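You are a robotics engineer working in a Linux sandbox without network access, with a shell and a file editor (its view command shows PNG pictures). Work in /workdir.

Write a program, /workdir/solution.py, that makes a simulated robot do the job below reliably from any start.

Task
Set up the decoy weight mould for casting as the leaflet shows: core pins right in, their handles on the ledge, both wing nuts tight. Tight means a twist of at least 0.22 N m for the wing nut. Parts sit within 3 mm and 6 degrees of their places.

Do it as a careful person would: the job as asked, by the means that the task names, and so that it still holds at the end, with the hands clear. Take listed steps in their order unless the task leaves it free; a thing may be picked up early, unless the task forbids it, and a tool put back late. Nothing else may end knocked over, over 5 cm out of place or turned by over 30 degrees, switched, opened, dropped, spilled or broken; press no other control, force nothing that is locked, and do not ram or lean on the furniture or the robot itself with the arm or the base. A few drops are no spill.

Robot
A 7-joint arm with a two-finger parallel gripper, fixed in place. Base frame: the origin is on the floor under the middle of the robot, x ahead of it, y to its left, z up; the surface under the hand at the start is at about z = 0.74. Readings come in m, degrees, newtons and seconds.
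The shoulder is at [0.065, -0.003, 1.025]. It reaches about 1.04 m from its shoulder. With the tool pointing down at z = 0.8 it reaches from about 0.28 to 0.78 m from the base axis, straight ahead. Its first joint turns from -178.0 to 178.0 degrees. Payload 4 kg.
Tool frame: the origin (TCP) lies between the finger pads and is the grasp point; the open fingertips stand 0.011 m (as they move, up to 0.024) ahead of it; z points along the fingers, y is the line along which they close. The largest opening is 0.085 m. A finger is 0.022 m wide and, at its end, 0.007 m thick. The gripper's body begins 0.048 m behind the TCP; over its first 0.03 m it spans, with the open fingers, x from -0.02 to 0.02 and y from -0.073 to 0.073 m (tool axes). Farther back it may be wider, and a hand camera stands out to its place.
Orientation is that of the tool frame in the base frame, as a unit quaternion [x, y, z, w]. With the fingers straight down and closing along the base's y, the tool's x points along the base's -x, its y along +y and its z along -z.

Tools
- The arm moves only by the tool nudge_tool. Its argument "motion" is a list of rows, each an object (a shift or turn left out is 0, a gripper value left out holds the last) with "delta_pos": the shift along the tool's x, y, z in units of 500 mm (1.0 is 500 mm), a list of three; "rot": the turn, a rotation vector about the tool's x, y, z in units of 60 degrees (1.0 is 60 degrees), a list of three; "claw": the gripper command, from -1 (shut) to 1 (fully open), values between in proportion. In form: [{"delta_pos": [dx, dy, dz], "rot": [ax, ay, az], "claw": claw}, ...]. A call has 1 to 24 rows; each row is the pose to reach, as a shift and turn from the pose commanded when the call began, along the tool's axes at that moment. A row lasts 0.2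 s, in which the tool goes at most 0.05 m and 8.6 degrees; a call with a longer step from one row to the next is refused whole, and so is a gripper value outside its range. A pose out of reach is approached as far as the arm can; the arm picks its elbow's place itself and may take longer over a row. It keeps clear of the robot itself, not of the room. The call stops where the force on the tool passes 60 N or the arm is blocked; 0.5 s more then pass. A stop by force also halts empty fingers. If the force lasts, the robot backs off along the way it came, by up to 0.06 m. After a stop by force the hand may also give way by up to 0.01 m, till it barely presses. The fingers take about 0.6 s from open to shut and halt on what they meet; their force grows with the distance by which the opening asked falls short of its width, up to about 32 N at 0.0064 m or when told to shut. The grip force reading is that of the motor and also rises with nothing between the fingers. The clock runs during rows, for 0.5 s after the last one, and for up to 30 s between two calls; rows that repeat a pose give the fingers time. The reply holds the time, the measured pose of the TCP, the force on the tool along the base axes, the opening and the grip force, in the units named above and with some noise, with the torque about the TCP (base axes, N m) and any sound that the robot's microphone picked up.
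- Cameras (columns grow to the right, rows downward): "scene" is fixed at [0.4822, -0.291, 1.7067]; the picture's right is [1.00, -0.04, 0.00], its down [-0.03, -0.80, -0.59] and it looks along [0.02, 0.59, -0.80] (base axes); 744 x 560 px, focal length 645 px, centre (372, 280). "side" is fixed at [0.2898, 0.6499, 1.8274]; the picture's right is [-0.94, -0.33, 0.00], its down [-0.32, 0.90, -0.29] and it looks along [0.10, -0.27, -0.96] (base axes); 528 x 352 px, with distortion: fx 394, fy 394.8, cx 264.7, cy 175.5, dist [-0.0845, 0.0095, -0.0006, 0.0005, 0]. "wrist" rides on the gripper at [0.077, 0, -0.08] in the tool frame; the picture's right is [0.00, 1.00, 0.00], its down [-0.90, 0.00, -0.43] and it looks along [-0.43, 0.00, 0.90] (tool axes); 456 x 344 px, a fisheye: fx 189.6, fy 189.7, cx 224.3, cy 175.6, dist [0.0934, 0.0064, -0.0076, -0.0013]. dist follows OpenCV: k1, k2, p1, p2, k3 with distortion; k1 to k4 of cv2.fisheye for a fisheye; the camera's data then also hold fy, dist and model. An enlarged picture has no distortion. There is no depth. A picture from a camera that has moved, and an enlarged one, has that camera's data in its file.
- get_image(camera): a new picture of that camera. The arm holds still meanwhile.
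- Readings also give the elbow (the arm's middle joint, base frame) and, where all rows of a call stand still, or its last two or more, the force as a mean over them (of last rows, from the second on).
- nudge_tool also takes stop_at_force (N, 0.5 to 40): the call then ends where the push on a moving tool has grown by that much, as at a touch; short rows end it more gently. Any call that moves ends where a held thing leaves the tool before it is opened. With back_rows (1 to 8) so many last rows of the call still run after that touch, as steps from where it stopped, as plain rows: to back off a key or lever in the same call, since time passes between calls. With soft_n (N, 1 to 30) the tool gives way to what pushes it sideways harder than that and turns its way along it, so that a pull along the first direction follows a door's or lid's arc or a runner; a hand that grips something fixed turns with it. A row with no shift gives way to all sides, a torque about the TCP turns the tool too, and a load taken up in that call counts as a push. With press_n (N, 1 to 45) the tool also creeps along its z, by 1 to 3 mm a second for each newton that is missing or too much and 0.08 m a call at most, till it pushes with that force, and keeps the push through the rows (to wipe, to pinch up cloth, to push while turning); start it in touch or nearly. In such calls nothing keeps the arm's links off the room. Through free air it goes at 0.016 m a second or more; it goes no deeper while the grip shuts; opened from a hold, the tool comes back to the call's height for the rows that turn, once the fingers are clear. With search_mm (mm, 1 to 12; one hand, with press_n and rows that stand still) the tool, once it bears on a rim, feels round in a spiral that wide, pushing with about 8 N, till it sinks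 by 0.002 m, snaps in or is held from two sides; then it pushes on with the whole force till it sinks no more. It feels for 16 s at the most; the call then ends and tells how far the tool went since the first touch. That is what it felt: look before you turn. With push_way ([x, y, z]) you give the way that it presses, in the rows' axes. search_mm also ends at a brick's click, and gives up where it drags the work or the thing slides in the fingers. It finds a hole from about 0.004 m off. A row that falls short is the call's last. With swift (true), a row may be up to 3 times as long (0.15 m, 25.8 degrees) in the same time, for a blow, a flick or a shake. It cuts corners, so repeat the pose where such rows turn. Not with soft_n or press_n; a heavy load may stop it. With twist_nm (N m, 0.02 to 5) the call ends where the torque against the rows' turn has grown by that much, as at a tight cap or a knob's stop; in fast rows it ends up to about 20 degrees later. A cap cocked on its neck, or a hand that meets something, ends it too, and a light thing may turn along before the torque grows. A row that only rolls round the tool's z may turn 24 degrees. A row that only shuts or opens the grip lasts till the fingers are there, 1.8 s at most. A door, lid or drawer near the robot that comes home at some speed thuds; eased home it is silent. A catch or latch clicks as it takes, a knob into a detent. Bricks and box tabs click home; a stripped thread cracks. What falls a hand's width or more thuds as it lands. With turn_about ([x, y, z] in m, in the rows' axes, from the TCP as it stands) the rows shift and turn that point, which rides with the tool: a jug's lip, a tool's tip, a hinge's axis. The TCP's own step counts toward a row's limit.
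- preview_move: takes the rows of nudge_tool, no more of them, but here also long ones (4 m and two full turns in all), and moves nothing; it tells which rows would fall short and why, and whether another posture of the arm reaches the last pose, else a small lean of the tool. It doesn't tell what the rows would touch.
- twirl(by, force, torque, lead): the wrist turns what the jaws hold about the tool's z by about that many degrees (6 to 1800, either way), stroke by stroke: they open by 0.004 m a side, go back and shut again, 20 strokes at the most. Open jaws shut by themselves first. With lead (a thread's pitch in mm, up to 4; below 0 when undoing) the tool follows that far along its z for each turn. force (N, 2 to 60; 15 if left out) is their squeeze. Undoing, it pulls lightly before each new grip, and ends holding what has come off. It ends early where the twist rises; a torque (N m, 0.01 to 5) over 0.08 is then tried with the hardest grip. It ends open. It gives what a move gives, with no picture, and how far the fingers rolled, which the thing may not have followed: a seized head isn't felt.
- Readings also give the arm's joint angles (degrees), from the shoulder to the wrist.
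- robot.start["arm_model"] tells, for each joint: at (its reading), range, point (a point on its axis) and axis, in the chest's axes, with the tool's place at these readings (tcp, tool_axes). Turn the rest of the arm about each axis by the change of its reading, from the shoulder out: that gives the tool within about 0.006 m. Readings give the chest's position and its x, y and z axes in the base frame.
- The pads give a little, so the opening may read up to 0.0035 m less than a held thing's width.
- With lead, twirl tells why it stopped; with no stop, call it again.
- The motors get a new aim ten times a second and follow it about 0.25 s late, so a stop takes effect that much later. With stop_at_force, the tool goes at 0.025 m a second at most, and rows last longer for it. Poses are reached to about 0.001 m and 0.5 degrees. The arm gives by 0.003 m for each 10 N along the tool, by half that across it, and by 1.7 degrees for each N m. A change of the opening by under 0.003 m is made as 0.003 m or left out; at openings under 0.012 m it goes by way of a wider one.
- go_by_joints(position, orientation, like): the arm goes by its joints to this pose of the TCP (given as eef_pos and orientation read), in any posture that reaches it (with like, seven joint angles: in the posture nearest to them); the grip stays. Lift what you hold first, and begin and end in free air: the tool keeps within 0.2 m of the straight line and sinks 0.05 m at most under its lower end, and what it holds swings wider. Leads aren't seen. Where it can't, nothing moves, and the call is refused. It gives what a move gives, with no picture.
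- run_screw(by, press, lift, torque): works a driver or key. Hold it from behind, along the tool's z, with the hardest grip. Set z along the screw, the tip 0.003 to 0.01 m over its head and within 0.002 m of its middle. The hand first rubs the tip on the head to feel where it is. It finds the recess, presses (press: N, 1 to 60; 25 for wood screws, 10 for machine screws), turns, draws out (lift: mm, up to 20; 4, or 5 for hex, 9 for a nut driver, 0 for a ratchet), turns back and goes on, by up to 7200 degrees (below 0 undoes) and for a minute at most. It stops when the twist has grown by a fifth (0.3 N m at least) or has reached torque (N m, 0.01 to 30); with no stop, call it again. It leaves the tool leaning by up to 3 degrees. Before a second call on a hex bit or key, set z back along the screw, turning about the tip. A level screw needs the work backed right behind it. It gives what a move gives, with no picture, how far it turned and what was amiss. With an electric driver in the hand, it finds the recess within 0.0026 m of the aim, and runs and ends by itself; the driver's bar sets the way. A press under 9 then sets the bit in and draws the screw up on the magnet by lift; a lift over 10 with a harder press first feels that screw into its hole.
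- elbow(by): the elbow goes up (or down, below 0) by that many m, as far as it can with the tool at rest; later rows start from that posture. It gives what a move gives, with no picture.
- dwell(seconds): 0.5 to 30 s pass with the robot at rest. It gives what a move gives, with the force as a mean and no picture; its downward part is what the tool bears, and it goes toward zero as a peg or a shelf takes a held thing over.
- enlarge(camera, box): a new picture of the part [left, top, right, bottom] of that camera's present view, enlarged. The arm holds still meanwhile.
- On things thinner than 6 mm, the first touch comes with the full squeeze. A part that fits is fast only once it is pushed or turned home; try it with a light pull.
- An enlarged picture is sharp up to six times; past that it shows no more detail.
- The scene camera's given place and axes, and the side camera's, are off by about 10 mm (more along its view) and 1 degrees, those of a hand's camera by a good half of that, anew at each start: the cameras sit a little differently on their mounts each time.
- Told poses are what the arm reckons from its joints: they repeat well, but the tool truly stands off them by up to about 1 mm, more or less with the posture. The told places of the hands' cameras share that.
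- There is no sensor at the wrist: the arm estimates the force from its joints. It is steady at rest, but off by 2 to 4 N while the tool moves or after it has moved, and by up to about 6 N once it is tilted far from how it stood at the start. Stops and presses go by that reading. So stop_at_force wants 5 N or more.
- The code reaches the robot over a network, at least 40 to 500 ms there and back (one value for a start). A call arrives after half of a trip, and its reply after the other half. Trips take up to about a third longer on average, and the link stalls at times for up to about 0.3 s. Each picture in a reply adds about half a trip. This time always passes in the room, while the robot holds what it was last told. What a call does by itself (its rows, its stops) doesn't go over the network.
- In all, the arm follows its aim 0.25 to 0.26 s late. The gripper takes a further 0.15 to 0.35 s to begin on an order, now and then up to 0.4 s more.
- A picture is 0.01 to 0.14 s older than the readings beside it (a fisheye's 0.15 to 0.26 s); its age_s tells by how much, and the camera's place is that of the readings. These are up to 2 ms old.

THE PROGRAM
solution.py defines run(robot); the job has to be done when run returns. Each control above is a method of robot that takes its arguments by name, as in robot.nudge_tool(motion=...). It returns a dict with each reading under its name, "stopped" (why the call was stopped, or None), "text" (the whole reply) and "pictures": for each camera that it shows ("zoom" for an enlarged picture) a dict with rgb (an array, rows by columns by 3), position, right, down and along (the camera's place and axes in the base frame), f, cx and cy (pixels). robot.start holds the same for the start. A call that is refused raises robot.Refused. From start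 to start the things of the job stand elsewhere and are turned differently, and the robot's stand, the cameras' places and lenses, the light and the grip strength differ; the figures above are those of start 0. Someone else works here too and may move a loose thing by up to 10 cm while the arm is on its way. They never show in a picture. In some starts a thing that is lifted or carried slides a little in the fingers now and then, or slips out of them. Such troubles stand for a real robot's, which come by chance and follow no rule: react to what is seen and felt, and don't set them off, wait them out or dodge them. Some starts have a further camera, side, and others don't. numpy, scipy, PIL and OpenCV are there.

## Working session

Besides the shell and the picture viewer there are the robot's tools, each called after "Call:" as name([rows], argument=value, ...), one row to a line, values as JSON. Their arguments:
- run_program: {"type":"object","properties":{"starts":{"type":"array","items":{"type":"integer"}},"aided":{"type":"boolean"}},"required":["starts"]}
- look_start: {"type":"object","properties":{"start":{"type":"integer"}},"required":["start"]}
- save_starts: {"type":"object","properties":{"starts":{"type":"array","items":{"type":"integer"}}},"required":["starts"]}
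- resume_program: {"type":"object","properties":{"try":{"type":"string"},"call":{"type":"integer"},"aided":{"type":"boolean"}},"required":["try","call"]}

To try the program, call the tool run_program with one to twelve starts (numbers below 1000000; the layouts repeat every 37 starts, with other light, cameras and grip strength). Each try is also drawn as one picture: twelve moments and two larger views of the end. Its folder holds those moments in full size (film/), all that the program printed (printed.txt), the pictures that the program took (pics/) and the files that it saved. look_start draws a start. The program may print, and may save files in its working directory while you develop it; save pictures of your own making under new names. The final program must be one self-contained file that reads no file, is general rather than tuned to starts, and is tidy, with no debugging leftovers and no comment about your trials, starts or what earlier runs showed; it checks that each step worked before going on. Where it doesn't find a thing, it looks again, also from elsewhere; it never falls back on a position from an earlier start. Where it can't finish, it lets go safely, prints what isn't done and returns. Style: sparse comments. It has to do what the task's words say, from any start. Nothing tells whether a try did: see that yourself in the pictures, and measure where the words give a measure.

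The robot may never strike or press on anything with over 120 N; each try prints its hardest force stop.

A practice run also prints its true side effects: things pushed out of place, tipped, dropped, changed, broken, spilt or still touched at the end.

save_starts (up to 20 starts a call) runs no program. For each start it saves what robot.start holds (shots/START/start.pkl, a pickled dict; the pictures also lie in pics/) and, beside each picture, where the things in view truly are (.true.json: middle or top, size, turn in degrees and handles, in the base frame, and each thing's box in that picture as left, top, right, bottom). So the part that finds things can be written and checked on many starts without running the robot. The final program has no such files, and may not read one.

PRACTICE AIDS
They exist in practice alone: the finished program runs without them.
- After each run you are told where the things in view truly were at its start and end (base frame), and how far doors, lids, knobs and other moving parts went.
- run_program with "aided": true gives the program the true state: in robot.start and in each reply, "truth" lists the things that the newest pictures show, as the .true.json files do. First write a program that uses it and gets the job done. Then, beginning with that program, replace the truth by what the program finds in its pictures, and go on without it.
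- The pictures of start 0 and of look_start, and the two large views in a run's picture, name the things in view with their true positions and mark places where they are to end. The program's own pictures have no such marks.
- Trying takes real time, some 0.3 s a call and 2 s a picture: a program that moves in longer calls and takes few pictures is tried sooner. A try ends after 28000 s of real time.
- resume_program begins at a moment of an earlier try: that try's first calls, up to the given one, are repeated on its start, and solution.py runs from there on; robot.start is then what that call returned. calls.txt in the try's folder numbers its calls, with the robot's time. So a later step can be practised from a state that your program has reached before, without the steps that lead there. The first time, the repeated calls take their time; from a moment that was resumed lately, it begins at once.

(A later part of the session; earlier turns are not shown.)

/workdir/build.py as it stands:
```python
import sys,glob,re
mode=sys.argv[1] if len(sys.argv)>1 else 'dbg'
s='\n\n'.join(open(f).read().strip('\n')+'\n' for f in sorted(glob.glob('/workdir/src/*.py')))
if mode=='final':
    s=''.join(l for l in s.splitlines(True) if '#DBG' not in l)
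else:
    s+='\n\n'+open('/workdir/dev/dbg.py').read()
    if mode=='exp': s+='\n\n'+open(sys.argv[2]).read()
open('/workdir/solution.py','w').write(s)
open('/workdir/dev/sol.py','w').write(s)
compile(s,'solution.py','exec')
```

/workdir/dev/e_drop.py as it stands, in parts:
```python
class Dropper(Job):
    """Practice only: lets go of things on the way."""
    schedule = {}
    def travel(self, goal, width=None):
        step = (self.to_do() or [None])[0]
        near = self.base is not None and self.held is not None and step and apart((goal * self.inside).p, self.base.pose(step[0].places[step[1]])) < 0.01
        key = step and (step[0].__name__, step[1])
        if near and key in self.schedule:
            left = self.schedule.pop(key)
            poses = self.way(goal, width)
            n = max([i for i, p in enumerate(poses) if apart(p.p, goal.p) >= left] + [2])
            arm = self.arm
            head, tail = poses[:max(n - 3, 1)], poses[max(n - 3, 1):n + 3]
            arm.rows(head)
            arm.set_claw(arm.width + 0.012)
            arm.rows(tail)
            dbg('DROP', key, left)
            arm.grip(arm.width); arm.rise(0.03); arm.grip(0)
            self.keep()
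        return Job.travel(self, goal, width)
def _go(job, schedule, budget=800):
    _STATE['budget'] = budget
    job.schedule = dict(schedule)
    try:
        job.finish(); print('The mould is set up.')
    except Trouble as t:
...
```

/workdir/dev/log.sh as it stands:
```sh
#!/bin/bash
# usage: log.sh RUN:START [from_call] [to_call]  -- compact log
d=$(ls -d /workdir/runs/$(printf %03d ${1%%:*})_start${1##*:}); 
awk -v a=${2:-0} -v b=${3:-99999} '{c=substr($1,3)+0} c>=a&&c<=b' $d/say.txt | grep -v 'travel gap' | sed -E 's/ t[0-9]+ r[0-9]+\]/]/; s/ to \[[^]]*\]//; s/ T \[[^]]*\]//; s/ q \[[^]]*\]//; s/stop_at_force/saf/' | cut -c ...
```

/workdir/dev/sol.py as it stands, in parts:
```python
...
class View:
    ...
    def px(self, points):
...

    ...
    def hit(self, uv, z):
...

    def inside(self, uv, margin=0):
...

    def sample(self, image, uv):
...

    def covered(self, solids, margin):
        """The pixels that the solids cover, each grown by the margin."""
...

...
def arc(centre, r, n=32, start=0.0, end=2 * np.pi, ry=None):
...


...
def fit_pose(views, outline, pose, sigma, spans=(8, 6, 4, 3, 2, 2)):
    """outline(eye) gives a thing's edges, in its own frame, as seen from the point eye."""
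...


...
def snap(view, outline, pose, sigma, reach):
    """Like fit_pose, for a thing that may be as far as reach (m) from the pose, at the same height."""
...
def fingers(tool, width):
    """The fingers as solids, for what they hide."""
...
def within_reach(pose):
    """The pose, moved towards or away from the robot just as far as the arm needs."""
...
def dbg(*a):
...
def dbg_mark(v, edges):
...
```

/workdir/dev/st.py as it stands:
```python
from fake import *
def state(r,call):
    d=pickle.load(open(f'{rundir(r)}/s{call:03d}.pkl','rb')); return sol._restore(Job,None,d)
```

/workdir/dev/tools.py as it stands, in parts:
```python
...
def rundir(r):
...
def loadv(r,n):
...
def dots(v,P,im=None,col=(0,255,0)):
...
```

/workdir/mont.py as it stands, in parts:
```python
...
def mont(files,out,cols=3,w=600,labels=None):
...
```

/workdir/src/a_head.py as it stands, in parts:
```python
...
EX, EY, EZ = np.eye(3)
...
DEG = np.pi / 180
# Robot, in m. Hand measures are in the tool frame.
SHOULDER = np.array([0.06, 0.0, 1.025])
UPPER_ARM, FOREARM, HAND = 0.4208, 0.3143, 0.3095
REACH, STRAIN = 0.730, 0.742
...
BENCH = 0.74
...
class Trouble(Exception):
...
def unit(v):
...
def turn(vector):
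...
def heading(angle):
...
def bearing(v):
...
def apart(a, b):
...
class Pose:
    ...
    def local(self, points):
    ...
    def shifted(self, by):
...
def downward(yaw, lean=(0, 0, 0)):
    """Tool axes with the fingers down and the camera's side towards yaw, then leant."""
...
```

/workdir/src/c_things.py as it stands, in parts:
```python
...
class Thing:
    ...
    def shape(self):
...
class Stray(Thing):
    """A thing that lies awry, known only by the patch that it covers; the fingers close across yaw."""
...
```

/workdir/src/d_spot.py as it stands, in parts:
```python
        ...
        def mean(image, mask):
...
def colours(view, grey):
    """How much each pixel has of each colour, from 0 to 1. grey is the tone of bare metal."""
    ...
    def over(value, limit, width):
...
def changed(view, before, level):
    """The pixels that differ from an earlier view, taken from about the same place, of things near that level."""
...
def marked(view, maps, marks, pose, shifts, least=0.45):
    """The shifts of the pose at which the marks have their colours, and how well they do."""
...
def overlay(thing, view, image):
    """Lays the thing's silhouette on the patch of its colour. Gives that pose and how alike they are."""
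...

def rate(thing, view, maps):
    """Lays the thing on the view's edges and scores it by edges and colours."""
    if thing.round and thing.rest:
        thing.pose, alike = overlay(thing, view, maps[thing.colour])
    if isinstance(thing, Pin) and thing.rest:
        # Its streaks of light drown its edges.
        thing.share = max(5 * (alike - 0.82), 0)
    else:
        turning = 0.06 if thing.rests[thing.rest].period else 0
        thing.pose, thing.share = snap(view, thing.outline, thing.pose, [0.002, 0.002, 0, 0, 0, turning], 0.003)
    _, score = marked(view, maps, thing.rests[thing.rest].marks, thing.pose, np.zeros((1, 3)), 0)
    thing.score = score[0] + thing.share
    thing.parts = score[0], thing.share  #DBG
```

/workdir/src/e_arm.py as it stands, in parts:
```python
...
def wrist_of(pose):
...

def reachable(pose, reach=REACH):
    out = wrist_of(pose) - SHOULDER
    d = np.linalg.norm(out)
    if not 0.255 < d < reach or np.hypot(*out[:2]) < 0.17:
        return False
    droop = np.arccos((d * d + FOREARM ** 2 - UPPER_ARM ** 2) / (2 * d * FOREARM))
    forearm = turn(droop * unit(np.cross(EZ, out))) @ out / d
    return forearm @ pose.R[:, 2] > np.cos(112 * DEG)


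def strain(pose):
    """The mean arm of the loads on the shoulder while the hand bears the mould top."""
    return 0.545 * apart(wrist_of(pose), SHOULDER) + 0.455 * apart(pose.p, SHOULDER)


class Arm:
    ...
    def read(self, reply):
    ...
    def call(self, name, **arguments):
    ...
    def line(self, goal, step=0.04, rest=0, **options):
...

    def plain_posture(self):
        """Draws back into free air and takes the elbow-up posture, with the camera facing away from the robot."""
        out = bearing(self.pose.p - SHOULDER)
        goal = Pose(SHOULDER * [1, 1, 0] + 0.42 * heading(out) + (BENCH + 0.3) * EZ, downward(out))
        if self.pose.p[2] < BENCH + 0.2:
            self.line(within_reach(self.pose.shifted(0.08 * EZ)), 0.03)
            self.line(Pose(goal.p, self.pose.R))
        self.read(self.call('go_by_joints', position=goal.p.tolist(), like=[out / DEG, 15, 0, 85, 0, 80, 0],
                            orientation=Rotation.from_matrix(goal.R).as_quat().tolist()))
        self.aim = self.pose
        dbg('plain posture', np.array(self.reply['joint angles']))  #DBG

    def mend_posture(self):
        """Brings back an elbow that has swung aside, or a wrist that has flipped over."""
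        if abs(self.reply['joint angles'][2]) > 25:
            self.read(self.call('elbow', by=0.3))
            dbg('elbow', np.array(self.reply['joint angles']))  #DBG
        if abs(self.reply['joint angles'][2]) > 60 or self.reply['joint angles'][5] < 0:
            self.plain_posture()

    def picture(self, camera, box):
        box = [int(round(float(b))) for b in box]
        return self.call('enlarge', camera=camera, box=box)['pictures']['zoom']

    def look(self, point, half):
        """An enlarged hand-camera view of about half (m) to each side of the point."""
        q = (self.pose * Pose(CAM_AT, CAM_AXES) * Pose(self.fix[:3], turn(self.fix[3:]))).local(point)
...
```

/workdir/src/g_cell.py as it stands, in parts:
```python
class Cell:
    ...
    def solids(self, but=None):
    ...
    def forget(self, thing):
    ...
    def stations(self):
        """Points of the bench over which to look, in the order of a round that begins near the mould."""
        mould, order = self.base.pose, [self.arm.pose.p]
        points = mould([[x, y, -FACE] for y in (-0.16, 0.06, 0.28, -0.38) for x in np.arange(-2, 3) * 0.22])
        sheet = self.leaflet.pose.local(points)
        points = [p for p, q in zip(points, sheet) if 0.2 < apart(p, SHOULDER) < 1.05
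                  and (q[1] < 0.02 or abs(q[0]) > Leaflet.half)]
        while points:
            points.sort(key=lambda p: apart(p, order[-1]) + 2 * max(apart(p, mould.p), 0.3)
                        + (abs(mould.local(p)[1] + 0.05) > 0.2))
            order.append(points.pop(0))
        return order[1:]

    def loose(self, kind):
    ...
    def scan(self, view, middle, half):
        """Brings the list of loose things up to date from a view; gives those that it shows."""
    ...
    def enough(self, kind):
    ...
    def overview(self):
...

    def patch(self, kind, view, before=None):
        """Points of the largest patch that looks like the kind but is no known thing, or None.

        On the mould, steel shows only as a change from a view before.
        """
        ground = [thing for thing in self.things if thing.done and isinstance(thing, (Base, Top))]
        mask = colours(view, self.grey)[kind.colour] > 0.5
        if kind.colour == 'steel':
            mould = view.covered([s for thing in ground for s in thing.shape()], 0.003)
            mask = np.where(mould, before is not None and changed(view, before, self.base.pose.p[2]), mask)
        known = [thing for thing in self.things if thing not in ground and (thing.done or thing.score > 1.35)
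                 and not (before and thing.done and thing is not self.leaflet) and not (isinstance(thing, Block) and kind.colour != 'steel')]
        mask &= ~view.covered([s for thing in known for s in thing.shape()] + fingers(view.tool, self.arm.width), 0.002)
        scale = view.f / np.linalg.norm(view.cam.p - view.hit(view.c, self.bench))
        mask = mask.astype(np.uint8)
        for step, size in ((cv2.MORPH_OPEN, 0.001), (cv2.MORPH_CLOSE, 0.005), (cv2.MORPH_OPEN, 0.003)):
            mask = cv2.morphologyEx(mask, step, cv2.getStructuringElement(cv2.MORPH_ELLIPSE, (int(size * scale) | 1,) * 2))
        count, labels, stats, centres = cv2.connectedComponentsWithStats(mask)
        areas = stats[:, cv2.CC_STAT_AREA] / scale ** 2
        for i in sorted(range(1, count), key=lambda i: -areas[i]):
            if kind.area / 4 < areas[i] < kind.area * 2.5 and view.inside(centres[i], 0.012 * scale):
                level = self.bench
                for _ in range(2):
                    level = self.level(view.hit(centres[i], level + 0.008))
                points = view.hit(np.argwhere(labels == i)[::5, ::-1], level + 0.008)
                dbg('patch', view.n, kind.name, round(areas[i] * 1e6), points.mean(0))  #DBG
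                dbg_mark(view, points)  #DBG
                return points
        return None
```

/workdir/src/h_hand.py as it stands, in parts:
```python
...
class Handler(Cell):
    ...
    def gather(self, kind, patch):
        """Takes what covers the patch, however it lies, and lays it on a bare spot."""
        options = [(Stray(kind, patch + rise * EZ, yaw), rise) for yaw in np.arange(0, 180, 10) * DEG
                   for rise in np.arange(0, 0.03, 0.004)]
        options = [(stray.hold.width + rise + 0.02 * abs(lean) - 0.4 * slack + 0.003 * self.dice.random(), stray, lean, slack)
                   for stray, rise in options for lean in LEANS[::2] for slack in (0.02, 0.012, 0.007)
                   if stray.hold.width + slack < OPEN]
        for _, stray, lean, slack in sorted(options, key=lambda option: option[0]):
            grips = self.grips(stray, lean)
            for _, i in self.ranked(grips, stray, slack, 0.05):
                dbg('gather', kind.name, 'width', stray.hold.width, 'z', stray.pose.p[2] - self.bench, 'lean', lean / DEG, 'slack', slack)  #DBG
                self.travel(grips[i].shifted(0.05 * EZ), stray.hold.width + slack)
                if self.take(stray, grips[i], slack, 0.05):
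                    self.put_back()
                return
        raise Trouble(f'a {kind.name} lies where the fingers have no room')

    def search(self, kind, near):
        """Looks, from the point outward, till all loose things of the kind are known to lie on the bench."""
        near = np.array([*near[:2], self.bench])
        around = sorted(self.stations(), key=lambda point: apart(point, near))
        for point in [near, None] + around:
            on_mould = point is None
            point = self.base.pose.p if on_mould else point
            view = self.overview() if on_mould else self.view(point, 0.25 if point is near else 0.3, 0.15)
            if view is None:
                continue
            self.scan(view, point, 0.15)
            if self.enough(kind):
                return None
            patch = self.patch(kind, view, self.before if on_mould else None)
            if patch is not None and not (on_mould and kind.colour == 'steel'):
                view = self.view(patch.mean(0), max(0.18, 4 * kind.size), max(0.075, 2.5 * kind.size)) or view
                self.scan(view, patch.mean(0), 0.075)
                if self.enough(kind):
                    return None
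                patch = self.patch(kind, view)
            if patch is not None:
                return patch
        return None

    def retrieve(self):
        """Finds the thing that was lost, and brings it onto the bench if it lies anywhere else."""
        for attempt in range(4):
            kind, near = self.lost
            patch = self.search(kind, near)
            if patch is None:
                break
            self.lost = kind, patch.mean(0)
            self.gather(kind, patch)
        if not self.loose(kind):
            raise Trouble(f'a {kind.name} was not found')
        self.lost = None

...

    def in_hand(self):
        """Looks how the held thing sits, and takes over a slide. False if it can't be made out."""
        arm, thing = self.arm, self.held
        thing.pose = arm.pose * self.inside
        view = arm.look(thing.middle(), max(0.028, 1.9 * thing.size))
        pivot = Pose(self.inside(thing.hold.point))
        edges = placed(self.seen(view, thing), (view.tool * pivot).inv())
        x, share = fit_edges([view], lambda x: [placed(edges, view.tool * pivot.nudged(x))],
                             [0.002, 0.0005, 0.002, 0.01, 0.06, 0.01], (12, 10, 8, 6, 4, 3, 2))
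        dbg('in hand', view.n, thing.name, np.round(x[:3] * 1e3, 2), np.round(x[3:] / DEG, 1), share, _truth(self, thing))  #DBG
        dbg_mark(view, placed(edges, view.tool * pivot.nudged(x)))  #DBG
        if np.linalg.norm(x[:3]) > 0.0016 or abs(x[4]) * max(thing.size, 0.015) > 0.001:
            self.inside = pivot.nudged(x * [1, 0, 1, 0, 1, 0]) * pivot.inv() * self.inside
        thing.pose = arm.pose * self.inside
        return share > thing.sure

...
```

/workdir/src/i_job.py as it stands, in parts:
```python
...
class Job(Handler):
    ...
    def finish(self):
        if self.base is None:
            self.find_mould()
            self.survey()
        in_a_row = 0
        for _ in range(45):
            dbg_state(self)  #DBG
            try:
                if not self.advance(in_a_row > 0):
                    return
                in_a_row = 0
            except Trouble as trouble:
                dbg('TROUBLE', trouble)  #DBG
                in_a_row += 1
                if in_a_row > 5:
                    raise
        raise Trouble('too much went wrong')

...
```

View /workdir/m1.png

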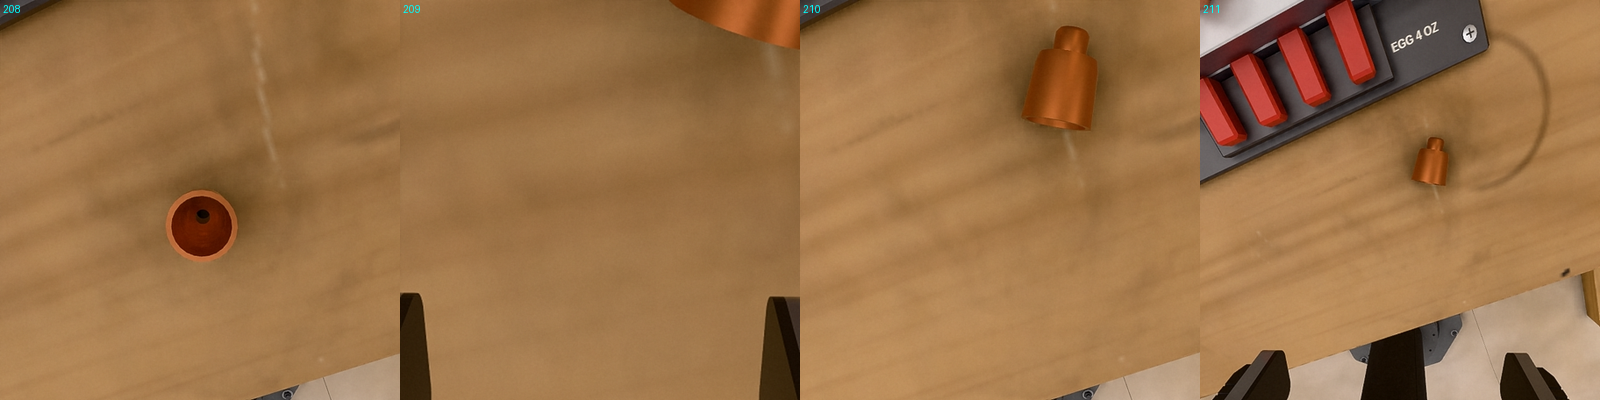

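```bash
cd /workdir; python3 - <<'EOF'
def edit(p,pairs):
    s=open(p).read()
    for a,b in pairs:
        if isinstance(a,tuple):
            i=s.index(a[0]); j=s.index(a[1],i) if a[1] else len(s); s=s[:i]+b+s[j:]
        else:
            assert s.count(a)==1,(p,a,s.count(a)); s=s.replace(a,b)
    open(p,'w').write(s)
open('dev/ed.py','w').write('''def edit(p,pairs):
    p='/workdir/src/'+p; s=open(p).read()
    for a,b in pairs:
        if isinstance(a,tuple):
            i=s.index(a[0]); j=s.index(a[1],i) if a[1] else len(s); s=s[:i]+b+s[j:]
        else:
            assert s.count(a)==1,(p,a,s.count(a)); s=s.replace(a,b)
    open(p,'w').write(s)
''')
edit('src/d_spot.py',[(('def rate(thing',None),'''def rate(thing, view, maps):
    """Lays the thing on the view's edges and scores it by edges and colours."""
    _, period, marks = thing.rests[thing.rest]
    sigma = [0.002, 0.002, 0, 0, 0, 0.06 if period else 0]
    pose, alike = overlay(thing, view, maps[thing.colour]) if thing.round and thing.rest else (thing.pose, 0)
    if isinstance(thing, Pin) and thing.rest:
        # Its streaks of light drown its edges.
        fits = [(pose, max(5 * (alike - 0.82), 0))]
    else:
        fits = [snap(view, thing.outline, pose, sigma, 0.003), fit_pose([view], thing.outline, pose, sigma, (3, 2, 2))]
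    scores = [marked(view, maps, marks, pose, np.zeros((1, 3)), 0)[1][0] + share for pose, share in fits]
    thing.score, (thing.pose, thing.share) = max(scores), fits[np.argmax(scores)]
    thing.parts = thing.score - thing.share, thing.share  #DBG
''')])
edit('src/e_arm.py',[(('def reachable','def strain'),'''def reachable(pose, reach=REACH):
    """Whether the arm gets there with the elbow up, the wrist bent downward and the hand clear of the body."""
    out = wrist_of(pose) - SHOULDER
    d = np.linalg.norm(out)
    if not 0.255 < d < reach or np.hypot(*out[:2]) < 0.17 or apart(pose.p, BODY) < 0.27:
        return False
    droop = np.arccos((d * d + FOREARM ** 2 - UPPER_ARM ** 2) / (2 * d * FOREARM))
    hinge = unit(np.cross(EZ, out))
    forearm = turn(droop * hinge) @ out / d
    return forearm @ pose.R[:, 2] > np.cos(112 * DEG) and np.cross(hinge, forearm) @ pose.R[:, 2] > 0.12


'''),
(('    def plain_posture','    def picture'),'''    def plain_posture(self):
        """Draws back into free air and takes the elbow-up posture, with the camera facing away from the robot."""
        if self.pose.p[2] < BENCH + 0.2:
            self.line(within_reach(self.pose.shifted(0.08 * EZ)), 0.03)
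            self.line(within_reach(Pose([*self.pose.p[:2], BENCH + 0.25], self.pose.R)))
        for r, height, most in ((0.42, 0.3, 80), (0.5, 0.35, 45), (0.35, 0.4, 0)):
            out = np.clip(bearing(self.pose.p - SHOULDER), -most * DEG, most * DEG)
            goal = SHOULDER * [1, 1, 0] + r * heading(out) + (BENCH + height) * EZ
            try:
                self.read(self.call('go_by_joints', position=goal.tolist(), like=[out / DEG, 15, 0, 85, 0, 80, 0],
                                    orientation=Rotation.from_matrix(downward(out)).as_quat().tolist()))
                break
            except self.robot.Refused:
                self.line(Pose(goal, self.pose.R))
        self.aim = self.pose
        dbg('plain posture', np.array(self.reply['joint angles']))  #DBG

    def mend_posture(self):
        """Brings back an elbow that has swung aside, or a wrist that has flipped over."""
        if abs(self.reply['joint angles'][2]) > 25 and self.pose.R[2, 2] < -0.8:
            self.read(self.call('elbow', by=0.3))
            dbg('elbow', np.array(self.reply['joint angles']))  #DBG
        if abs(self.reply['joint angles'][2]) > 60 or self.reply['joint angles'][5] < 0:
            self.plain_posture()

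''')])
edit('src/a_head.py',[("SHOULDER = np.array([0.06, 0.0, 1.025])\n","SHOULDER, BODY = np.array([0.06, 0.0, 1.025]), (-0.08, 0.0)\n")])
edit('src/g_cell.py',[("if 0.2 < apart(p, SHOULDER) < 1.05","if 0.27 < apart(p, SHOULDER) < 1.05"),
(('    def patch(',None),'''    def patch(self, kind, view, near, reach, before=None):
        """Points of the largest patch within reach of a point that looks like the kind but is no known thing, or None.

        On the mould, steel shows only as a change from a view before.
        """
        maps, steel = colours(view, self.grey), kind.colour == 'steel'
        ground = [thing for thing in self.things if thing.done and thing is not self.leaflet]
        mould = view.covered([solid for thing in ground for solid in thing.shape()], 0.003)
        mask = maps[kind.colour] > 0.5
        if steel:
            mask = np.where(mould, before is not None and changed(view, before, self.base.pose.p[2]), mask)
        known = [self.leaflet] + [thing for thing in self.things if not thing.done and (steel or not isinstance(thing, Block))]
        known += [thing for thing in ground if not steel and (thing.colour == kind.colour or isinstance(thing, Cup))]
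        mask &= ~view.covered([s for thing in known for s in thing.shape()] + fingers(view.tool, self.arm.width), 0.002)
        scale = view.f / np.linalg.norm(view.cam.p - near)
        mask = mask.astype(np.uint8)
        for step, size in ((cv2.MORPH_OPEN, 0.001), (cv2.MORPH_CLOSE, 0.005), (cv2.MORPH_OPEN, 0.003)):
            mask = cv2.morphologyEx(mask, step, cv2.getStructuringElement(cv2.MORPH_ELLIPSE, (int(size * scale) | 1,) * 2))
        count, labels, stats, centres = cv2.connectedComponentsWithStats(mask)
        bench = np.maximum(maps['wood'], mould | view.covered(self.solids(), 0.003))
        for i in sorted(range(1, count), key=lambda i: -stats[i, cv2.CC_STAT_AREA]):
            level = self.bench
            for _ in range(2):
                level = self.level(view.hit(centres[i], level + 0.008))
            points = view.hit(np.argwhere(labels == i)[::5, ::-1], level + 0.008)
            middle = points.mean(0)
            area = stats[i, cv2.CC_STAT_AREA] * np.prod(view.cam.local(middle)[2] / view.f * np.ones(2))
            around = view.sample(bench, view.px(arc(middle, 1.3 * kind.size + 0.02, 24)[:, :3]))
            if (kind.area / 2.5 < area < kind.area * 2.5 and apart(middle, near) < reach and around.mean() > 0.7
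                    and view.inside(centres[i], 0.012 * scale)):
                dbg('patch', view.n, kind.name, round(area * 1e6), middle)  #DBG
                dbg_mark(view, points)  #DBG
                return points
        return None
''')])
edit('src/h_hand.py',[(('    def search(','    def in_hand'),'''    def examine(self, kind, point, lenience=0.0):
        """Looks at the point from close above. Gives the view, and a thing that rests squarely there or else its patch."""
        half, reach = max(0.075, 2.2 * kind.size), max(0.03, 1.5 * kind.size)
        for old in self.loose(kind):
            if apart(old.middle(), point) < 0.012:
                self.forget(old)
        view = self.view(point, max(0.18, 1.6 * half), half)
        if view is None:
            return None, None, None
        for thing in self.scan(view, point, half):
            if isinstance(thing, kind) and apart(thing.middle(), point) < reach:
                if thing.score > 1.4 - lenience and thing.share > kind.sure - lenience:
                    return view, thing, None
                self.forget(thing)
        return view, None, self.patch(kind, view, point, reach)

    def search(self, kind, near):
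        """Looks from the point outward till all things of the kind are known. Gives the patch of one that lies awry."""
        near = np.array([*near[:2], self.bench])
        around = sorted(self.stations(), key=lambda point: apart(point, near))
        for point in [near, None] + around:
            on_mould = point is None
            point = self.base.pose.p if on_mould else point
            view = self.overview() if on_mould else self.view(point, 0.25 if point is near else 0.3, 0.15)
            if view is None:
                continue
            leads = [t.middle() for t in self.scan(view, point, 0.15) if isinstance(t, kind) and t.score <= 1.35]
            patch = None if self.enough(kind) else self.patch(kind, view, point, 0.25, self.before if on_mould else None)
            if patch is not None and on_mould and kind.colour == 'steel':
                return patch
            for lead in leads + ([] if patch is None else [patch.mean(0)]):
                patch = None if self.enough(kind) else self.examine(kind, lead, 0.03)[2]
                if patch is not None:
                    return patch
            if self.enough(kind):
                break
        return None

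    def retrieve(self):
        """Finds the thing that was lost, and brings it onto the bench if it lies anywhere else."""
        for attempt in range(4):
            kind, near = self.lost
            patch = self.search(kind, near)
            if patch is None:
                break
            self.gather(kind, patch)
        if not self.loose(kind):
            raise Trouble(f'a {kind.name} was not found')
        self.lost = None

    def find(self, kind, near):
        """A loose thing of the kind, freshly seen from close above, and that view."""
        for attempt in range(6):
            if self.loose(kind):
                guess = min(self.loose(kind), key=lambda t: apart(t.middle(), near) - min(t.score, 1.35) * 5)
                view, thing, patch = self.examine(kind, guess.middle(), 0.03 * attempt)
                if thing is not None:
                    return thing, view
                if patch is not None:
                    self.gather(kind, patch)
                elif guess.score < 1.35 and self.loose(kind):
                    continue
                near = guess.middle()
            self.lost = self.lost or (kind, near)
            near = self.lost[1]
            self.retrieve()
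        raise Trouble(f'a {kind.name} could not be made out')

'''),
('''        options = [(Stray(kind, patch + rise * EZ, yaw), rise)''','''        self.lost = kind, patch.mean(0)
        options = [(Stray(kind, patch + rise * EZ, yaw), rise)''')])
edit('src/i_job.py',[("            except Trouble as trouble:\n","            except (Trouble, self.arm.robot.Refused) as trouble:\n")])
EOF
sed -i 's/ \* np.prod(view.cam.local(middle)\[2\] \/ view.f \* np.ones(2))/ * (view.cam.local(middle)[2] \/ view.f) ** 2/' src/g_cell.py
python3 build.py; cd dev; python3 t_pin.py | tail -2; python3 fake.py | awk '{printf "%s:%s ", $1, $NF}'; grep -n "area" ../src/c_things.py
```

```text
0.15 [1.26 1.44 1.49 1.54 1.61 1.79]
0.075 [1.48 1.49 1.53 1.64 1.66 1.73]
0:NONE 1:30 2:13 3:37 4:37 5:0 6:0 7:NONE 8:NONE 9:NONE 10:0 11:24 12:18 13:NONE 14:NONE 15:NONE 16:0 17:8 18:4 19:44 114:    area = 0.0003
127:    area = 0.00055
139:    area = 0.01
152:    area = 0.00035
162:    area = 0.00035
190:    area = 0.0006
```

```bash
cd /workdir
cat dev/e_drop.py > /tmp/e1.py; cat >> /tmp/e1.py <<'EOF'
def run(robot):
    _go(Dropper(robot), {('Pin', 0): 0.12, ('Pin', 1): 0.16, ('Cup', 0): 0.12, ('Cup', 1): 0.05, ('Top', 0): 0.02}, 850)
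EOF
python3 build.py exp /tmp/e1.py
```

```text
(no output)
```

Call:
run_program(starts=[3,18], aided=true)

```text
start 3: the program ran to its end; ended at 1293 s after 693 calls; force stops 0; side effects: none; picture: runs/022_start3/film.png
truly, at the start (base frame, m): guide pin middle [0.334, 0.509, 0.76], turned -50.0 degrees; guide pin middle [0.398, 0.432, 0.76], turned -50.0 degrees; core pin middle [0.193, 0.461, 0.748], turned 103.0 degrees; pouring cup middle [0.188, 0.581, 0.755], turned -173.0 degrees; core pin middle [0.266, 0.431, 0.748], turned -35.0 degrees; pouring cup middle [0.507, 0.633, 0.755], turned -115.0 degrees; core pin middle [0.281, 0.374, 0.748], turned -38.0 degrees; pouring cup middle [0.63, 0.39, 0.755], turned -73.0 degrees; core pin middle [0.332, 0.321, 0.748], turned 1.0 degrees; pouring cup middle [0.424, 0.589, 0.755], turned -75.0 degrees; mould top middle [0.861, 0.062, 0.751], turned -133.0 degrees; brass collar middle [0.507, 0.218, 0.744], turned -21.0 degrees; brass collar middle [0.391, 0.219, 0.744], turned -60.0 degrees; wing nut middle [0.618, 0.106, 0.75], turned -155.0 degrees; wing nut middle [0.678, 0.053, 0.75], turned 170.0 degrees; pin block middle [0.383, 0.485, 0.746], turned -50.0 degrees
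truly, at the end (base frame, m): guide pin middle [0.613, 0.259, 0.766], turned -95.0 degrees; core pin middle [0.57, 0.293, 0.766], turned -46.0 degrees; pouring cup middle [0.607, 0.285, 0.794], turned 82.0 degrees; core pin middle [0.593, 0.271, 0.766], turned -45.0 degrees; pouring cup middle [0.585, 0.307, 0.794], turned 160.0 degrees; core pin middle [0.549, 0.317, 0.766], turned -46.0 degrees; pouring cup middle [0.539, 0.353, 0.794], turned 35.0 degrees; core pin middle [0.526, 0.34, 0.766], turned -46.0 degrees; pouring cup middle [0.562, 0.33, 0.794], turned 103.0 degrees; mould top middle [0.573, 0.319, 0.777], turned -45.0 degrees; brass collar middle [0.508, 0.383, 0.792], turned -6.0 degrees; brass collar middle [0.638, 0.253, 0.792], turned -44.0 degrees; wing nut middle [0.508, 0.383, 0.806], turned -55.0 degrees; wing nut middle [0.638, 0.253, 0.806], turned -86.0 degrees; pin block middle [0.383, 0.485, 0.746], turned -50.0 degrees; decoy weight mould leaflet middle [0.8, 0.525, 0.873], turned -47.0 degrees
The mould is set up.

start 18: the program crashed; ended at 1740 s after 850 calls; force stops 0; side effects: mould cup0 is still touched; picture: runs/022_start18/film.png
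truly, at the start (base frame, m): guide pin middle [0.507, 0.211, 0.76], turned -75.0 degrees; guide pin middle [0.412, -0.11, 0.756], turned 116.0 degrees; core pin middle [0.392, 0.337, 0.748], turned 46.0 degrees; pouring cup middle [0.388, 0.221, 0.755], turned -153.0 degrees; core pin middle [0.411, 0.153, 0.748], turned -90.0 degrees; pouring cup middle [0.562, 0.331, 0.755], turned 53.0 degrees; core pin middle [0.399, 0.107, 0.748], turned -86.0 degrees; pouring cup middle [0.578, -0.18, 0.755], turned -47.0 degrees; core pin middle [0.313, -0.038, 0.748], turned 173.0 degrees; pouring cup middle [0.318, 0.273, 0.755], turned -4.0 degrees; mould top middle [0.611, -0.463, 0.751], turned 79.0 degrees; brass collar middle [0.51, -0.428, 0.744], turned 48.0 degrees; brass collar middle [0.413, -0.33, 0.744], turned 32.0 degrees; wing nut middle [0.333, -0.257, 0.75], turned 66.0 degrees; wing nut middle [0.39, -0.438, 0.75], turned -102.0 degrees; pin block middle [0.541, 0.168, 0.746], turned -75.0 degrees
truly, at the end (base frame, m): core pin middle [0.513, -0.178, 0.766], turned -90.0 degrees; pouring cup middle [0.39, 0.179, 0.775], turned -173.0 degrees; core pin middle [0.513, -0.146, 0.766], turned -90.0 degrees; pouring cup middle [0.562, 0.331, 0.755], turned 53.0 degrees; core pin middle [0.513, -0.114, 0.766], turned -90.0 degrees; pouring cup middle [0.593, -0.19, 0.752], turned 28.0 degrees; core pin middle [0.513, -0.082, 0.766], turned -90.0 degrees; pouring cup middle [0.318, 0.273, 0.755], turned -4.0 degrees; mould top middle [0.53, -0.131, 0.777], turned 91.0 degrees; brass collar middle [0.53, -0.223, 0.792], turned 62.0 degrees; brass collar middle [0.531, -0.038, 0.792], turned 76.0 degrees; wing nut middle [0.53, -0.038, 0.806], turned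 -105.0 degrees; wing nut middle [0.53, -0.222, 0.806], turned 57.0 degrees; pin block middle [0.541, 0.168, 0.746], turned -75.0 degrees; decoy weight mould leaflet middle [0.771, -0.019, 0.873], turned -81.0 degrees
Traceback (most recent call last):
  File "solution.py", line 1931, in run
    _go(Dropper(robot), {('Pin', 0): 0.12, ('Pin', 1): 0.16, ('Cup', 0): 0.12, ('Cup', 1): 0.05, ('Top', 0): 0.02}, 850)
    ~~~^^^^^^^^^^^^^^^^^^^^^^^^^^^^^^^^^^^^^^^^^^^^^^^^^^^^^^^^^^^^^^^^^^^^^^^^^^^^^^^^^^^^^^^^^^^^^^^^^^^^^^^^^^^^^^^^^
  File "solution.py", line 1927, in _go
    job.finish(); print('The mould is set up.')
    ~~~~~~~~~~^^
  File "solution.py", line 1805, in finish
    if not self.advance(in_a_row > 0):
           ~~~~~~~~~~~~^^^^^^^^^^^^^^
  File "solution.py", line 1793, in advance
    self.fit(*step)
    ~~~~~~~~^^^^^^^
  File "solution.py", line 1755, in fit
    goal = self.fetch(kind, goals, goals[0].p)
  File "solution.py", line 1614, in fetch
    self.shift(*self.find(type(blocker), blocker.middle()), way)
    ~~~~~~~~~~^^^^^^^^^^^^^^^^^^^^^^^^^^^^^^^^^^^^^^^^^^^^^^^^^^
  File "solution.py", line 1326, in shift
    self.set_down(plan[2])
    ~~~~~~~~~~~~~^^^^^^^^^
  File "solution.py", line 1333, in set_down
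    self.travel(tool.shifted(0.017 * EZ))
    ~~~~~~~~~~~^^^^^^^^^^^^^^^^^^^^^^^^^^
  File "solution.py", line 1922, in travel
    return Job.travel(self, goal, width)
           ~~~~~~~~~~^^^^^^^^^^^^^^^^^^^
  File "solution.py", line 984, in travel
    arm.rows(poses)
    ~~~~~~~~^^^^^^^
  File "solution.py", line 770, in rows
    self.read(self.call('nudge_tool', motion=motion, **options))
              ~~~~~~~~~^^^^^^^^^^^^^^^^^^^^^^^^^^^^^^^^^^^^^^^^
  File "solution.py", line 759, in call
    _tick()  #DBG
    ~~~~~^^
  File "solution.py", line 1900, in _tick
    if _STATE['own'] > _STATE.get('budget', 800): raise SystemError('debug budget used up')
                                                  ^^^^^^^^^^^^^^^^^^^^^^^^^^^^^^^^^^^^^^^^^
SystemError: debug budget used up
```

```bash
cd /workdir; for s in 3 18; do echo == $s; grep -E "TROUBLE|DROP|gather|plan .*lean -?[1-9]|draw|plain|out of reach" runs/022_start$s/say.txt | sed -E 's/ t[0-9]+ r[0-9]+\]/]/; s/ to \[[^]]*\]//; s/ T \[[^]]*\]//' | cut -c1-130 | head -70; done
```

```text
== 3
[c1] plain posture [76.7,16.2,-1.5,88.5,0.4,75.5,-0.2]
[c46] DROP ('Pin', 0) 0.12
[c50] TROUBLE a guide pin slipped out of the fingers
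[c64] TROUBLE a guide pin sits askew in the fingers
[c83] TROUBLE a guide pin sits askew in the fingers
[c126] DROP ('Pin', 1) 0.16
[c130] TROUBLE a guide pin slipped out of the fingers
[c234] draw 0.2479 13 hooked False None
[c253] DROP ('Top', 0) 0.02
[c257] TROUBLE a mould top slipped out of the fingers
[c264] gather mould top width 0.07375 z 0.026 lean -8 slack 0.007
[c329] TROUBLE a brass collar slipped out of the fingers
[c540] DROP ('Cup', 0) 0.12
[c544] TROUBLE a pouring cup slipped out of the fingers
[c550] plan pouring cup lean -13 slack 0.018 cost 1.516
[c591] DROP ('Cup', 1) 0.05
[c595] TROUBLE a pouring cup slipped out of the fingers
[c610] TROUBLE a pouring cup sits askew in the fingers
[c630] TROUBLE a pouring cup slipped out of the fingers
[c653] plan pouring cup lean 13 slack 0.018 cost 0.5976
== 18
[c1] plain posture [0.7,16.2,1.6,88.5,-0.5,75.6,0.8]
[c49] DROP ('Pin', 0) 0.12
[c53] TROUBLE a guide pin slipped out of the fingers
[c88] DROP ('Pin', 1) 0.16
[c92] TROUBLE a guide pin slipped out of the fingers
[c202] DROP ('Top', 0) 0.02
[c206] TROUBLE a mould top slipped out of the fingers
[c211] gather mould top width 0.03837 z 0.008 lean 0 slack 0.012
[c222] gather mould top width 0.05539 z -9.237e-14 lean 0 slack 0.02
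[c234] gather mould top width 0.05708 z -9.359e-14 lean 0 slack 0.02
[c246] gather mould top width 0.05516 z -9.526e-14 lean -4 slack 0.02
[c256] TROUBLE a mould top was not found
[c265] TROUBLE a core pin has left its place
[c269] gather core pin width 0.01741 z 0.018 lean 0 slack 0.007
[c315] gather mould top width 0.05555 z 1.676e-14 lean 0 slack 0.02
[c668] TROUBLE a pouring cup could not be taken
[c782] TROUBLE a pouring cup could not be taken
```

```bash
cd /workdir; W=180 dev/log.sh 22:3 46 126 | grep -v "] rows [0-9]*  err"; cat > dev/show.py <<'EOF'
from st import *
import os
r=sys.argv[1]; cols=int(sys.argv[2]); ids=[]
for a in sys.argv[3:]: ids+=list(range(int(a.split('-')[0]),int(a.split('-')[-1])+1))
ims=[]
for n in ids:
    v=loadv(r,n); f=rundir(r)+'/e%03d.pkl'%n
    if os.path.exists(f):
        E=pickle.load(open(f,'rb')); ims.append(dots(v,E[::len(E)//150+1]))
    else: ims.append(v.rgb)
mont.mont(ims,'/workdir/m1.png',cols,min(400,1400//cols),labels=list(map(str,ids)))
EOF
```

```text
[c46] DROP ('Pin', 0) 0.12
[c50] TROUBLE a guide pin slipped out of the fingers
[c52] scan 19 [('pin block', 0, [1.0, 0.94], [0.4, -1.2, 0.5]), ('guide pin', 0, [1.0, 0.56], [14.6, 10.5, -0.5]), ('guide pin', 0, [1.0, 0.47], [0.3, -0.8, -0.5])]
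[c56] scan 21 [('pin block', 0, [1.0, 0.92], [0.3, -1.2, 0.5]), ('guide pin', 0, [1.0, 0.43], [16.6, 11.0, -0.5])]
[c56] plan guide pin lean 0 slack 0.018 cost 0.8841
[c58] standoff 22 guide pin snap [-3.07,-1.95,0.] 0.3426 both [0.02,0.09,0.08,0.,0.,0.] 0.2667 ('truth', [1.4, 2.0, 9.5], -40.0, 0)
[c60] rows 5 {'saf': 8} err [-0.5,1.,0.4] [-0.1,-0.,-0.2] F [0.5,1.7,0.7] w 0.028  
[c61] gripped 0.0096 off [0.35,-0.86,-0.67]
[c62] rows 5 {'saf': 20} err [0.2,0.8,0.5] [0.,0.,0.] F [2.,-0.6,-0.8] w 0.0096  
[c64] in hand 23 guide pin [-0.76,-0.33,-0.45] [0.1,-4.5,0.] 0.148 ('truth', [1.4, 2.4, 8.8], -57.0, 0)
[c64] TROUBLE a guide pin sits askew in the fingers
[c66] rows 12 {'saf': 6} err [-0.4,-0.,10.2] [0.,0.,0.] F [0.7,0.4,3.2] w 0.0096 stopped in row 10: the force on the tool changed by as much as was asked 
[c70] scan 24 [('core pin', 0, [1.0, 0.62], [1.0, -1.3, -0.0]), ('brass collar', 0, [1.0, 0.73], [0.9, -1.2, -0.0]), ('brass collar', 0, [1.0, 0.72], [0.4, -1.1, -0.0]), ('guide pi
[c74] scan 26 [('guide pin', 0, [1.0, 0.52], [55.9, -159.5, -4.0])]
[c74] plan guide pin lean 0 slack 0.018 cost 0.7525
[c76] standoff 27 guide pin snap [-0.43,-0.13,0.] 0.4921 both [0.19,0.14,1.21,0.,0.,0.] 0.5116 ('truth', [-0.9, 0.5, 0.0], -57.0, 0)
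[c78] rows 5 {'saf': 8} err [0.5,0.4,-0.3] [0.,0.,-0.3] F [2.8,1.1,1.8] w 0.028  
[c79] gripped 0.0096 off [0.67,-0.13,0.18]
[c80] rows 5 {'saf': 20} err [0.7,0.2,-0.6] [0.1,-0.2,-0.3] F [1.2,0.4,-1.4] w 0.0096  
[c83] in hand 28 guide pin [0.05,-0.28,0.03] [-0.3,-0.9,-0.] 0.3023 ('truth', [-0.6, 1.0, -0.7], -57.0, 1)
[c83] TROUBLE a guide pin sits askew in the fingers
[c85] rows 12 {'saf': 6} err [-0.6,0.1,19.7] [-0.,0.1,-0.] F [2.3,0.6,2.] w 0.0096 stopped in row 8: the force on the tool changed by as much as was asked 
[c89] scan 29 [('core pin', 0, [1.0, 0.62], [0.8, -1.1, -0.0]), ('brass collar', 0, [1.0, 0.71], [0.3, -1.0, -0.0]), ('brass collar', 0, [1.0, 0.68], [0.7, -1.2, -0.0]), ('guide pi
[c93] scan 31 [('guide pin', 0, [1.0, 0.52], [51.3, -162.4, -4.0])]
[c93] plan guide pin lean 0 slack 0.018 cost 0.7525
[c95] standoff 32 guide pin snap [-0.27,0.04,0.] 0.4318 both [-0.06,0.1,0.32,0.,0.,0.] 0.4784 ('truth', [-0.3, 1.4, 0.0], -57.0, 0)
[c97] rows 5 {'saf': 8} err [-0.1,0.6,0.] [-0.1,-0.4,0.] F [1.4,0.1,1.] w 0.028  
[c98] gripped 0.0096 off [0.24,-0.47,-0.12]
[c99] rows 5 {'saf': 20} err [0.1,0.2,0.4] [0.,-0.1,-0.] F [2.,2.5,-3.4] w 0.0096  
[c102] in hand 33 guide pin [-0.05,-0.04,-0.02] [-0.4,-0.4,-0.] 0.4185 ('truth', [-0.5, 0.4, -0.2], -59.0, 0)
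[c103] sight 34 [-0.21,-0.09,-0.09,0.41,0.44,0.25] 0.6057
[c105] rows 12 {'saf': 7} err [0.3,-0.3,1.8] [0.1,0.3,-0.4] F [2.,1.,4.] w 0.0096  
[c105] down [-0.18,-0.3,0.68] 0.0007685
[c108] confirm 35 guide pin 0 [-0.28,-0.21,0.04] 0.3825 ('truth', [-0.5, 1.1, 0.0], -59.0, 0)
[c111] confirm 37 guide pin 0 [-0.2,-0.37,-0.] 0.5357 ('truth', [-0.5, 1.1, 0.0], -59.0, 0)
[c113] scan 38 [('pin block', 0, [0.92, 0.84], [0.2, -1.5, 0.5]), ('guide pin', 0, [1.0, 0.39], [0.3, -0.9, -0.5])]
[c115] scan 39 [('pin block', 0, [0.99, 0.87], [0.1, -1.3, 0.5]), ('core pin', 0, [1.0, 0.55], [0.5, -0.3, -0.0]), ('core pin', 0, [0.62, 0.54], [0.6, -0.7, -0.0]), ('pouring cup',
[c117] scan 40 [('pin block', 0, [0.92, 0.74], [0.1, -1.4, 0.5]), ('guide pin', 0, [1.0, 0.43], [0.2, -0.8, -0.5])]
[c117] plan guide pin lean 0 slack 0.018 cost 0.8788
[c119] standoff 41 guide pin snap [-0.25,-0.52,0.] 0.6 both [0.14,0.12,1.39,0.,0.,0.] 0.5 ('truth', [-0.2, 0.8, 0.5], -50.0, 0)
[c121] rows 5 {'saf': 8} err [-0.,0.1,-0.4] [0.1,0.3,-0.3] F [2.2,-0.6,2.5] w 0.0284  
[c122] gripped 0.01 off [0.16,-0.13,0.4]
[c123] rows 5 {'saf': 20} err [0.5,0.7,-0.1] [0.,0.,0.] F [1.4,0.8,-3.6] w 0.01  
[c126] DROP ('Pin', 1) 0.16
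```

```bash
cd /workdir; W=170 dev/log.sh 22:18 195 335 | grep -v "] rows [0-9]*  err" | grep -v confirm
```

```text
[c195] standoff 66 mould top snap [-0.24,0.03,0.] 0.8197 both [-0.13,0.07,-0.12,0.,0.,-0.63] 0.842 ('truth', [0.3, -1.5, 0.2], 79.0, 0)
[c197] rows 5 {'saf': 8} err [0.4,0.6,0.3] [0.1,0.1,0.] F [0.5,-0.9,-0.2] w 0.0704  
[c198] gripped 0.0521 off [-0.38,-0.11,-0.41]
[c199] rows 5 {'saf': 20} err [1.1,0.,0.8] [-0.2,0.,-0.2] F [0.2,-0.5,-5.4] w 0.0521  
[c202] DROP ('Top', 0) 0.02
[c206] TROUBLE a mould top slipped out of the fingers
[c207] elbow [3.6,33.6,30.9,88.8,-18.5,62.8,-58.3]
[c209] scan 67 []
[c209] patch 67 mould top 14788 [0.6033,-0.1563,0.7478]
[c211] scan 68 []
[c211] patch 68 mould top 9425 [0.5968,-0.1455,0.7478]
[c211] gather mould top width 0.03837 z 0.008 lean 0 slack 0.012
[c214] rows 10 {'saf': 8} err [-0.3,0.3,38.9] [-0.2,0.,-0.1] F [0.1,0.1,2.3] w 0.0505 stopped in row 4: the force on the tool changed by as much as was asked 
[c215] gripped 0 off [0.25,-0.12,-40.4]
[c218] elbow [-2.6,44.9,23.2,79.,-18.4,59.8,-61.2]
[c220] scan 69 [('pouring cup', 1, [0.98, 0.49], [13.7, -7.8, -3.5])]
[c220] patch 69 mould top 13149 [0.6437,-0.1485,0.7478]
[c222] scan 70 [('pouring cup', 1, [0.96, 0.6], [15.4, -11.4, -3.5])]
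[c222] patch 70 mould top 12341 [0.6414,-0.1485,0.7478]
[c222] gather mould top width 0.05539 z -9.237e-14 lean 0 slack 0.02
[c225] rows 10 {'saf': 8} err [0.6,0.1,-0.4] [-0.2,-0.4,-0.] F [-0.4,0.,0.] w 0.0753  
[c226] gripped 0.0521 off [-0.14,0.17,-0.87]
[c227] rows 11 {'saf': 20} err [0.2,0.1,-0.1] [-0.2,-0.4,-0.] F [0.,0.4,-7.3] w 0.0521  
[c228] rows 24 {'saf': 6} err [-0.8,0.5,44.5] [-0.,0.2,-0.] F [-0.5,-0.1,-5.5] w 0.0521 stopped in row 15: the force on the tool changed by as much as was asked 
[c232] scan 71 [('pouring cup', 1, [0.96, 0.67], [13.4, -8.0, -3.5])]
[c232] patch 71 mould top 12226 [0.6394,-0.1501,0.7478]
[c234] scan 72 [('pouring cup', 1, [0.96, 0.66], [14.3, -8.0, -3.5])]
[c234] patch 72 mould top 12418 [0.6405,-0.1514,0.7478]
[c234] gather mould top width 0.05708 z -9.359e-14 lean 0 slack 0.02
[c237] rows 10 {'saf': 8} err [0.3,0.4,-0.2] [0.1,0.1,-0.2] F [0.5,0.5,0.4] w 0.0781  
[c238] gripped 0.0521 off [-0.89,-0.31,-0.24]
[c239] rows 11 {'saf': 20} err [0.3,0.9,0.7] [-0.1,0.1,0.] F [0.4,-1.9,-7.2] w 0.0521  
[c240] rows 24 {'saf': 6} err [0.,-0.2,44.2] [0.,0.,0.] F [0.3,-1.,-3.8] w 0.0521 stopped in row 14: the force on the tool changed by as much as was asked 
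[c244] scan 73 [('pouring cup', 1, [0.95, 0.67], [13.9, -8.1, -3.5])]
[c244] patch 73 mould top 12179 [0.6376,-0.1489,0.7478]
[c246] scan 74 [('pouring cup', 1, [0.96, 0.53], [14.0, -8.3, -3.5])]
[c246] patch 74 mould top 12482 [0.6383,-0.15,0.7478]
[c246] gather mould top width 0.05516 z -9.526e-14 lean -4 slack 0.02
[c249] rows 10 {'saf': 8} err [0.3,-0.5,0.3] [0.2,-0.3,-0.] F [0.8,-0.4,0.6] w 0.0753  
[c250] gripped 0.0521 off [0.34,-0.37,-0.63]
[c251] rows 11 {'saf': 20} err [-0.1,-0.8,0.5] [0.,0.,0.] F [0.3,0.6,-5.4] w 0.0521  
[c254] rows 20 {'saf': 6} err [0.1,0.2,1.] [-0.1,0.,-0.] F [-0.4,-1.8,-6.2] w 0.0521 stopped in row 20: the force on the tool changed by as much as was asked 
[c256] TROUBLE a mould top was not found
[c258] scan 75 [('mould top', 0, [1.0, 0.87], [-221.7, 287.4, -0.2]), ('brass collar', 0, [1.0, 0.79], [-0.0, 0.9, -0.2]), ('wing nut', 0, [1.0, 0.67], [-0.3, 1.4, -0.2])
[c265] TROUBLE a core pin has left its place
[c267] scan 81 []
[c267] patch 81 core pin 646 [0.4841,-0.0788,0.7658]
[c269] scan 82 []
[c269] patch 82 core pin 628 [0.484,-0.079,0.7658]
[c269] gather core pin width 0.01741 z 0.018 lean 0 slack 0.007
[c272] rows 10 {'saf': 8} err [-0.3,-0.4,-0.5] [0.3,0.2,0.] F [-0.3,-0.3,0.] w 0.0245  
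[c273] gripped 0.0161 off [-0.15,0.39,0.21]
[c274] rows 11 {'saf': 20} err [0.5,0.,-0.7] [-0.1,-0.1,-0.] F [-0.4,-1.1,-1.2] w 0.0161  
[c276] rows 14 {'saf': 6} err [-0.4,0.3,0.7] [-0.,-0.2,-0.3] F [1.,-0.9,-0.8] w 0.0161  
[c280] scan 83 [('core pin', 0, [1.0, 0.65], [330.6, -105.7, -0.2]), ('pouring cup', 1, [0.96, 0.51], [13.8, -8.0, -3.5])]
[c289] scan 90 [('core pin', 0, [1.0, 0.62], [330.4, -105.7, -0.2])]
[c289] plan core pin lean 0 slack 0.018 cost 1.144
[c291] standoff 91 core pin snap [-0.18,-0.14,0.] 0.6847 both [-0.16,-0.14,0.18,0.,0.,0.07] 0.6606 ('truth', [0.6, -1.3, 0.2], -150.0, 0)
[c293] rows 5 {'saf': 8} err [0.5,0.2,0.2] [-0.1,-0.1,0.1] F [0.,-1.2,-0.6] w 0.0344  
[c294] gripped 0.0161 off [0.09,-0.61,-0.07]
[c295] rows 5 {'saf': 20} err [0.5,0.4,-0.2] [0.,0.,0.] F [-1.1,-0.2,-1.4] w 0.0161  
[c297] in hand 92 core pin [0.71,-0.13,-0.1] [0.,0.3,-0.2] 0.6488 ('truth', [0.0, -1.1, -0.3], -90.0, 0)
[c298] sight 93 [0.24,-0.2,-0.15,0.02,0.41,-0.68] 0.6804
[c300] rows 8 {'saf': 7} err [0.3,0.6,1.3] [-0.,0.3,-0.] F [-0.8,-1.6,2.8] w 0.0161  
[c300] down [-0.37,0.42,0.13] 0.0002714
[c313] scan 102 [('pouring cup', 1, [1.0, 0.5], [13.6, -7.5, -3.5])]
[c315] scan 103 [('pouring cup', 1, [1.0, 0.49], [14.2, -7.8, -3.5])]
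[c315] patch 103 mould top 10242 [0.3831,-0.1842,0.7478]
[c315] gather mould top width 0.05555 z 1.676e-14 lean 0 slack 0.02
[c318] rows 10 {'saf': 8} err [-0.6,-0.8,-0.1] [0.,0.3,-0.2] F [0.6,-0.1,0.7] w 0.0763  
[c319] gripped 0.0521 off [0.18,1.17,-0.5]
[c320] rows 11 {'saf': 20} err [-0.6,-0.2,-0.1] [-0.2,0.5,0.2] F [-0.3,-1.8,-7.4] w 0.0521  
[c322] rows 20 {'saf': 6} err [-0.4,-0.4,0.6] [0.1,-0.1,-0.2] F [2.3,-1.1,-5.7] w 0.0521 stopped in row 20: the force on the tool changed by as much as was asked 
[c326] scan 104 [('mould top', 0, [1.0, 0.9], [-221.6, 288.1, -0.2]), ('brass collar', 0, [1.0, 0.82], [-0.1, 1.1, -0.2]), ('wing nut', 0, [1.0, 0.73], [-0.3, 1.5, -0.2])
[c328] scan 105 [('mould top', 0, [1.0, 0.85], [-221.5, 288.1, -0.2]), ('wing nut', 0, [1.0, 0.77], [-0.3, 1.6, -0.2])]
[c328] plan mould top lean 0 slack 0.018 cost 1.247
[c330] standoff 106 mould top snap [-0.13,-0.07,0.] 0.8025 both [-0.02,-0.07,0.19,0.,0.,-0.3] 0.8295 ('truth', [0.5, -1.1, 0.2], 95.0, 0)
[c332] rows 5 {'saf': 8} err [0.2,-0.1,-0.] [-0.2,-0.2,0.] F [-0.1,0.1,0.4] w 0.0701  
[c333] gripped 0.0521 off [0.02,-0.34,-0.39]
[c334] rows 5 {'saf': 20} err [0.4,0.,0.2] [0.,0.,0.] F [0.6,-0.8,-6.5] w 0.0521  
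```

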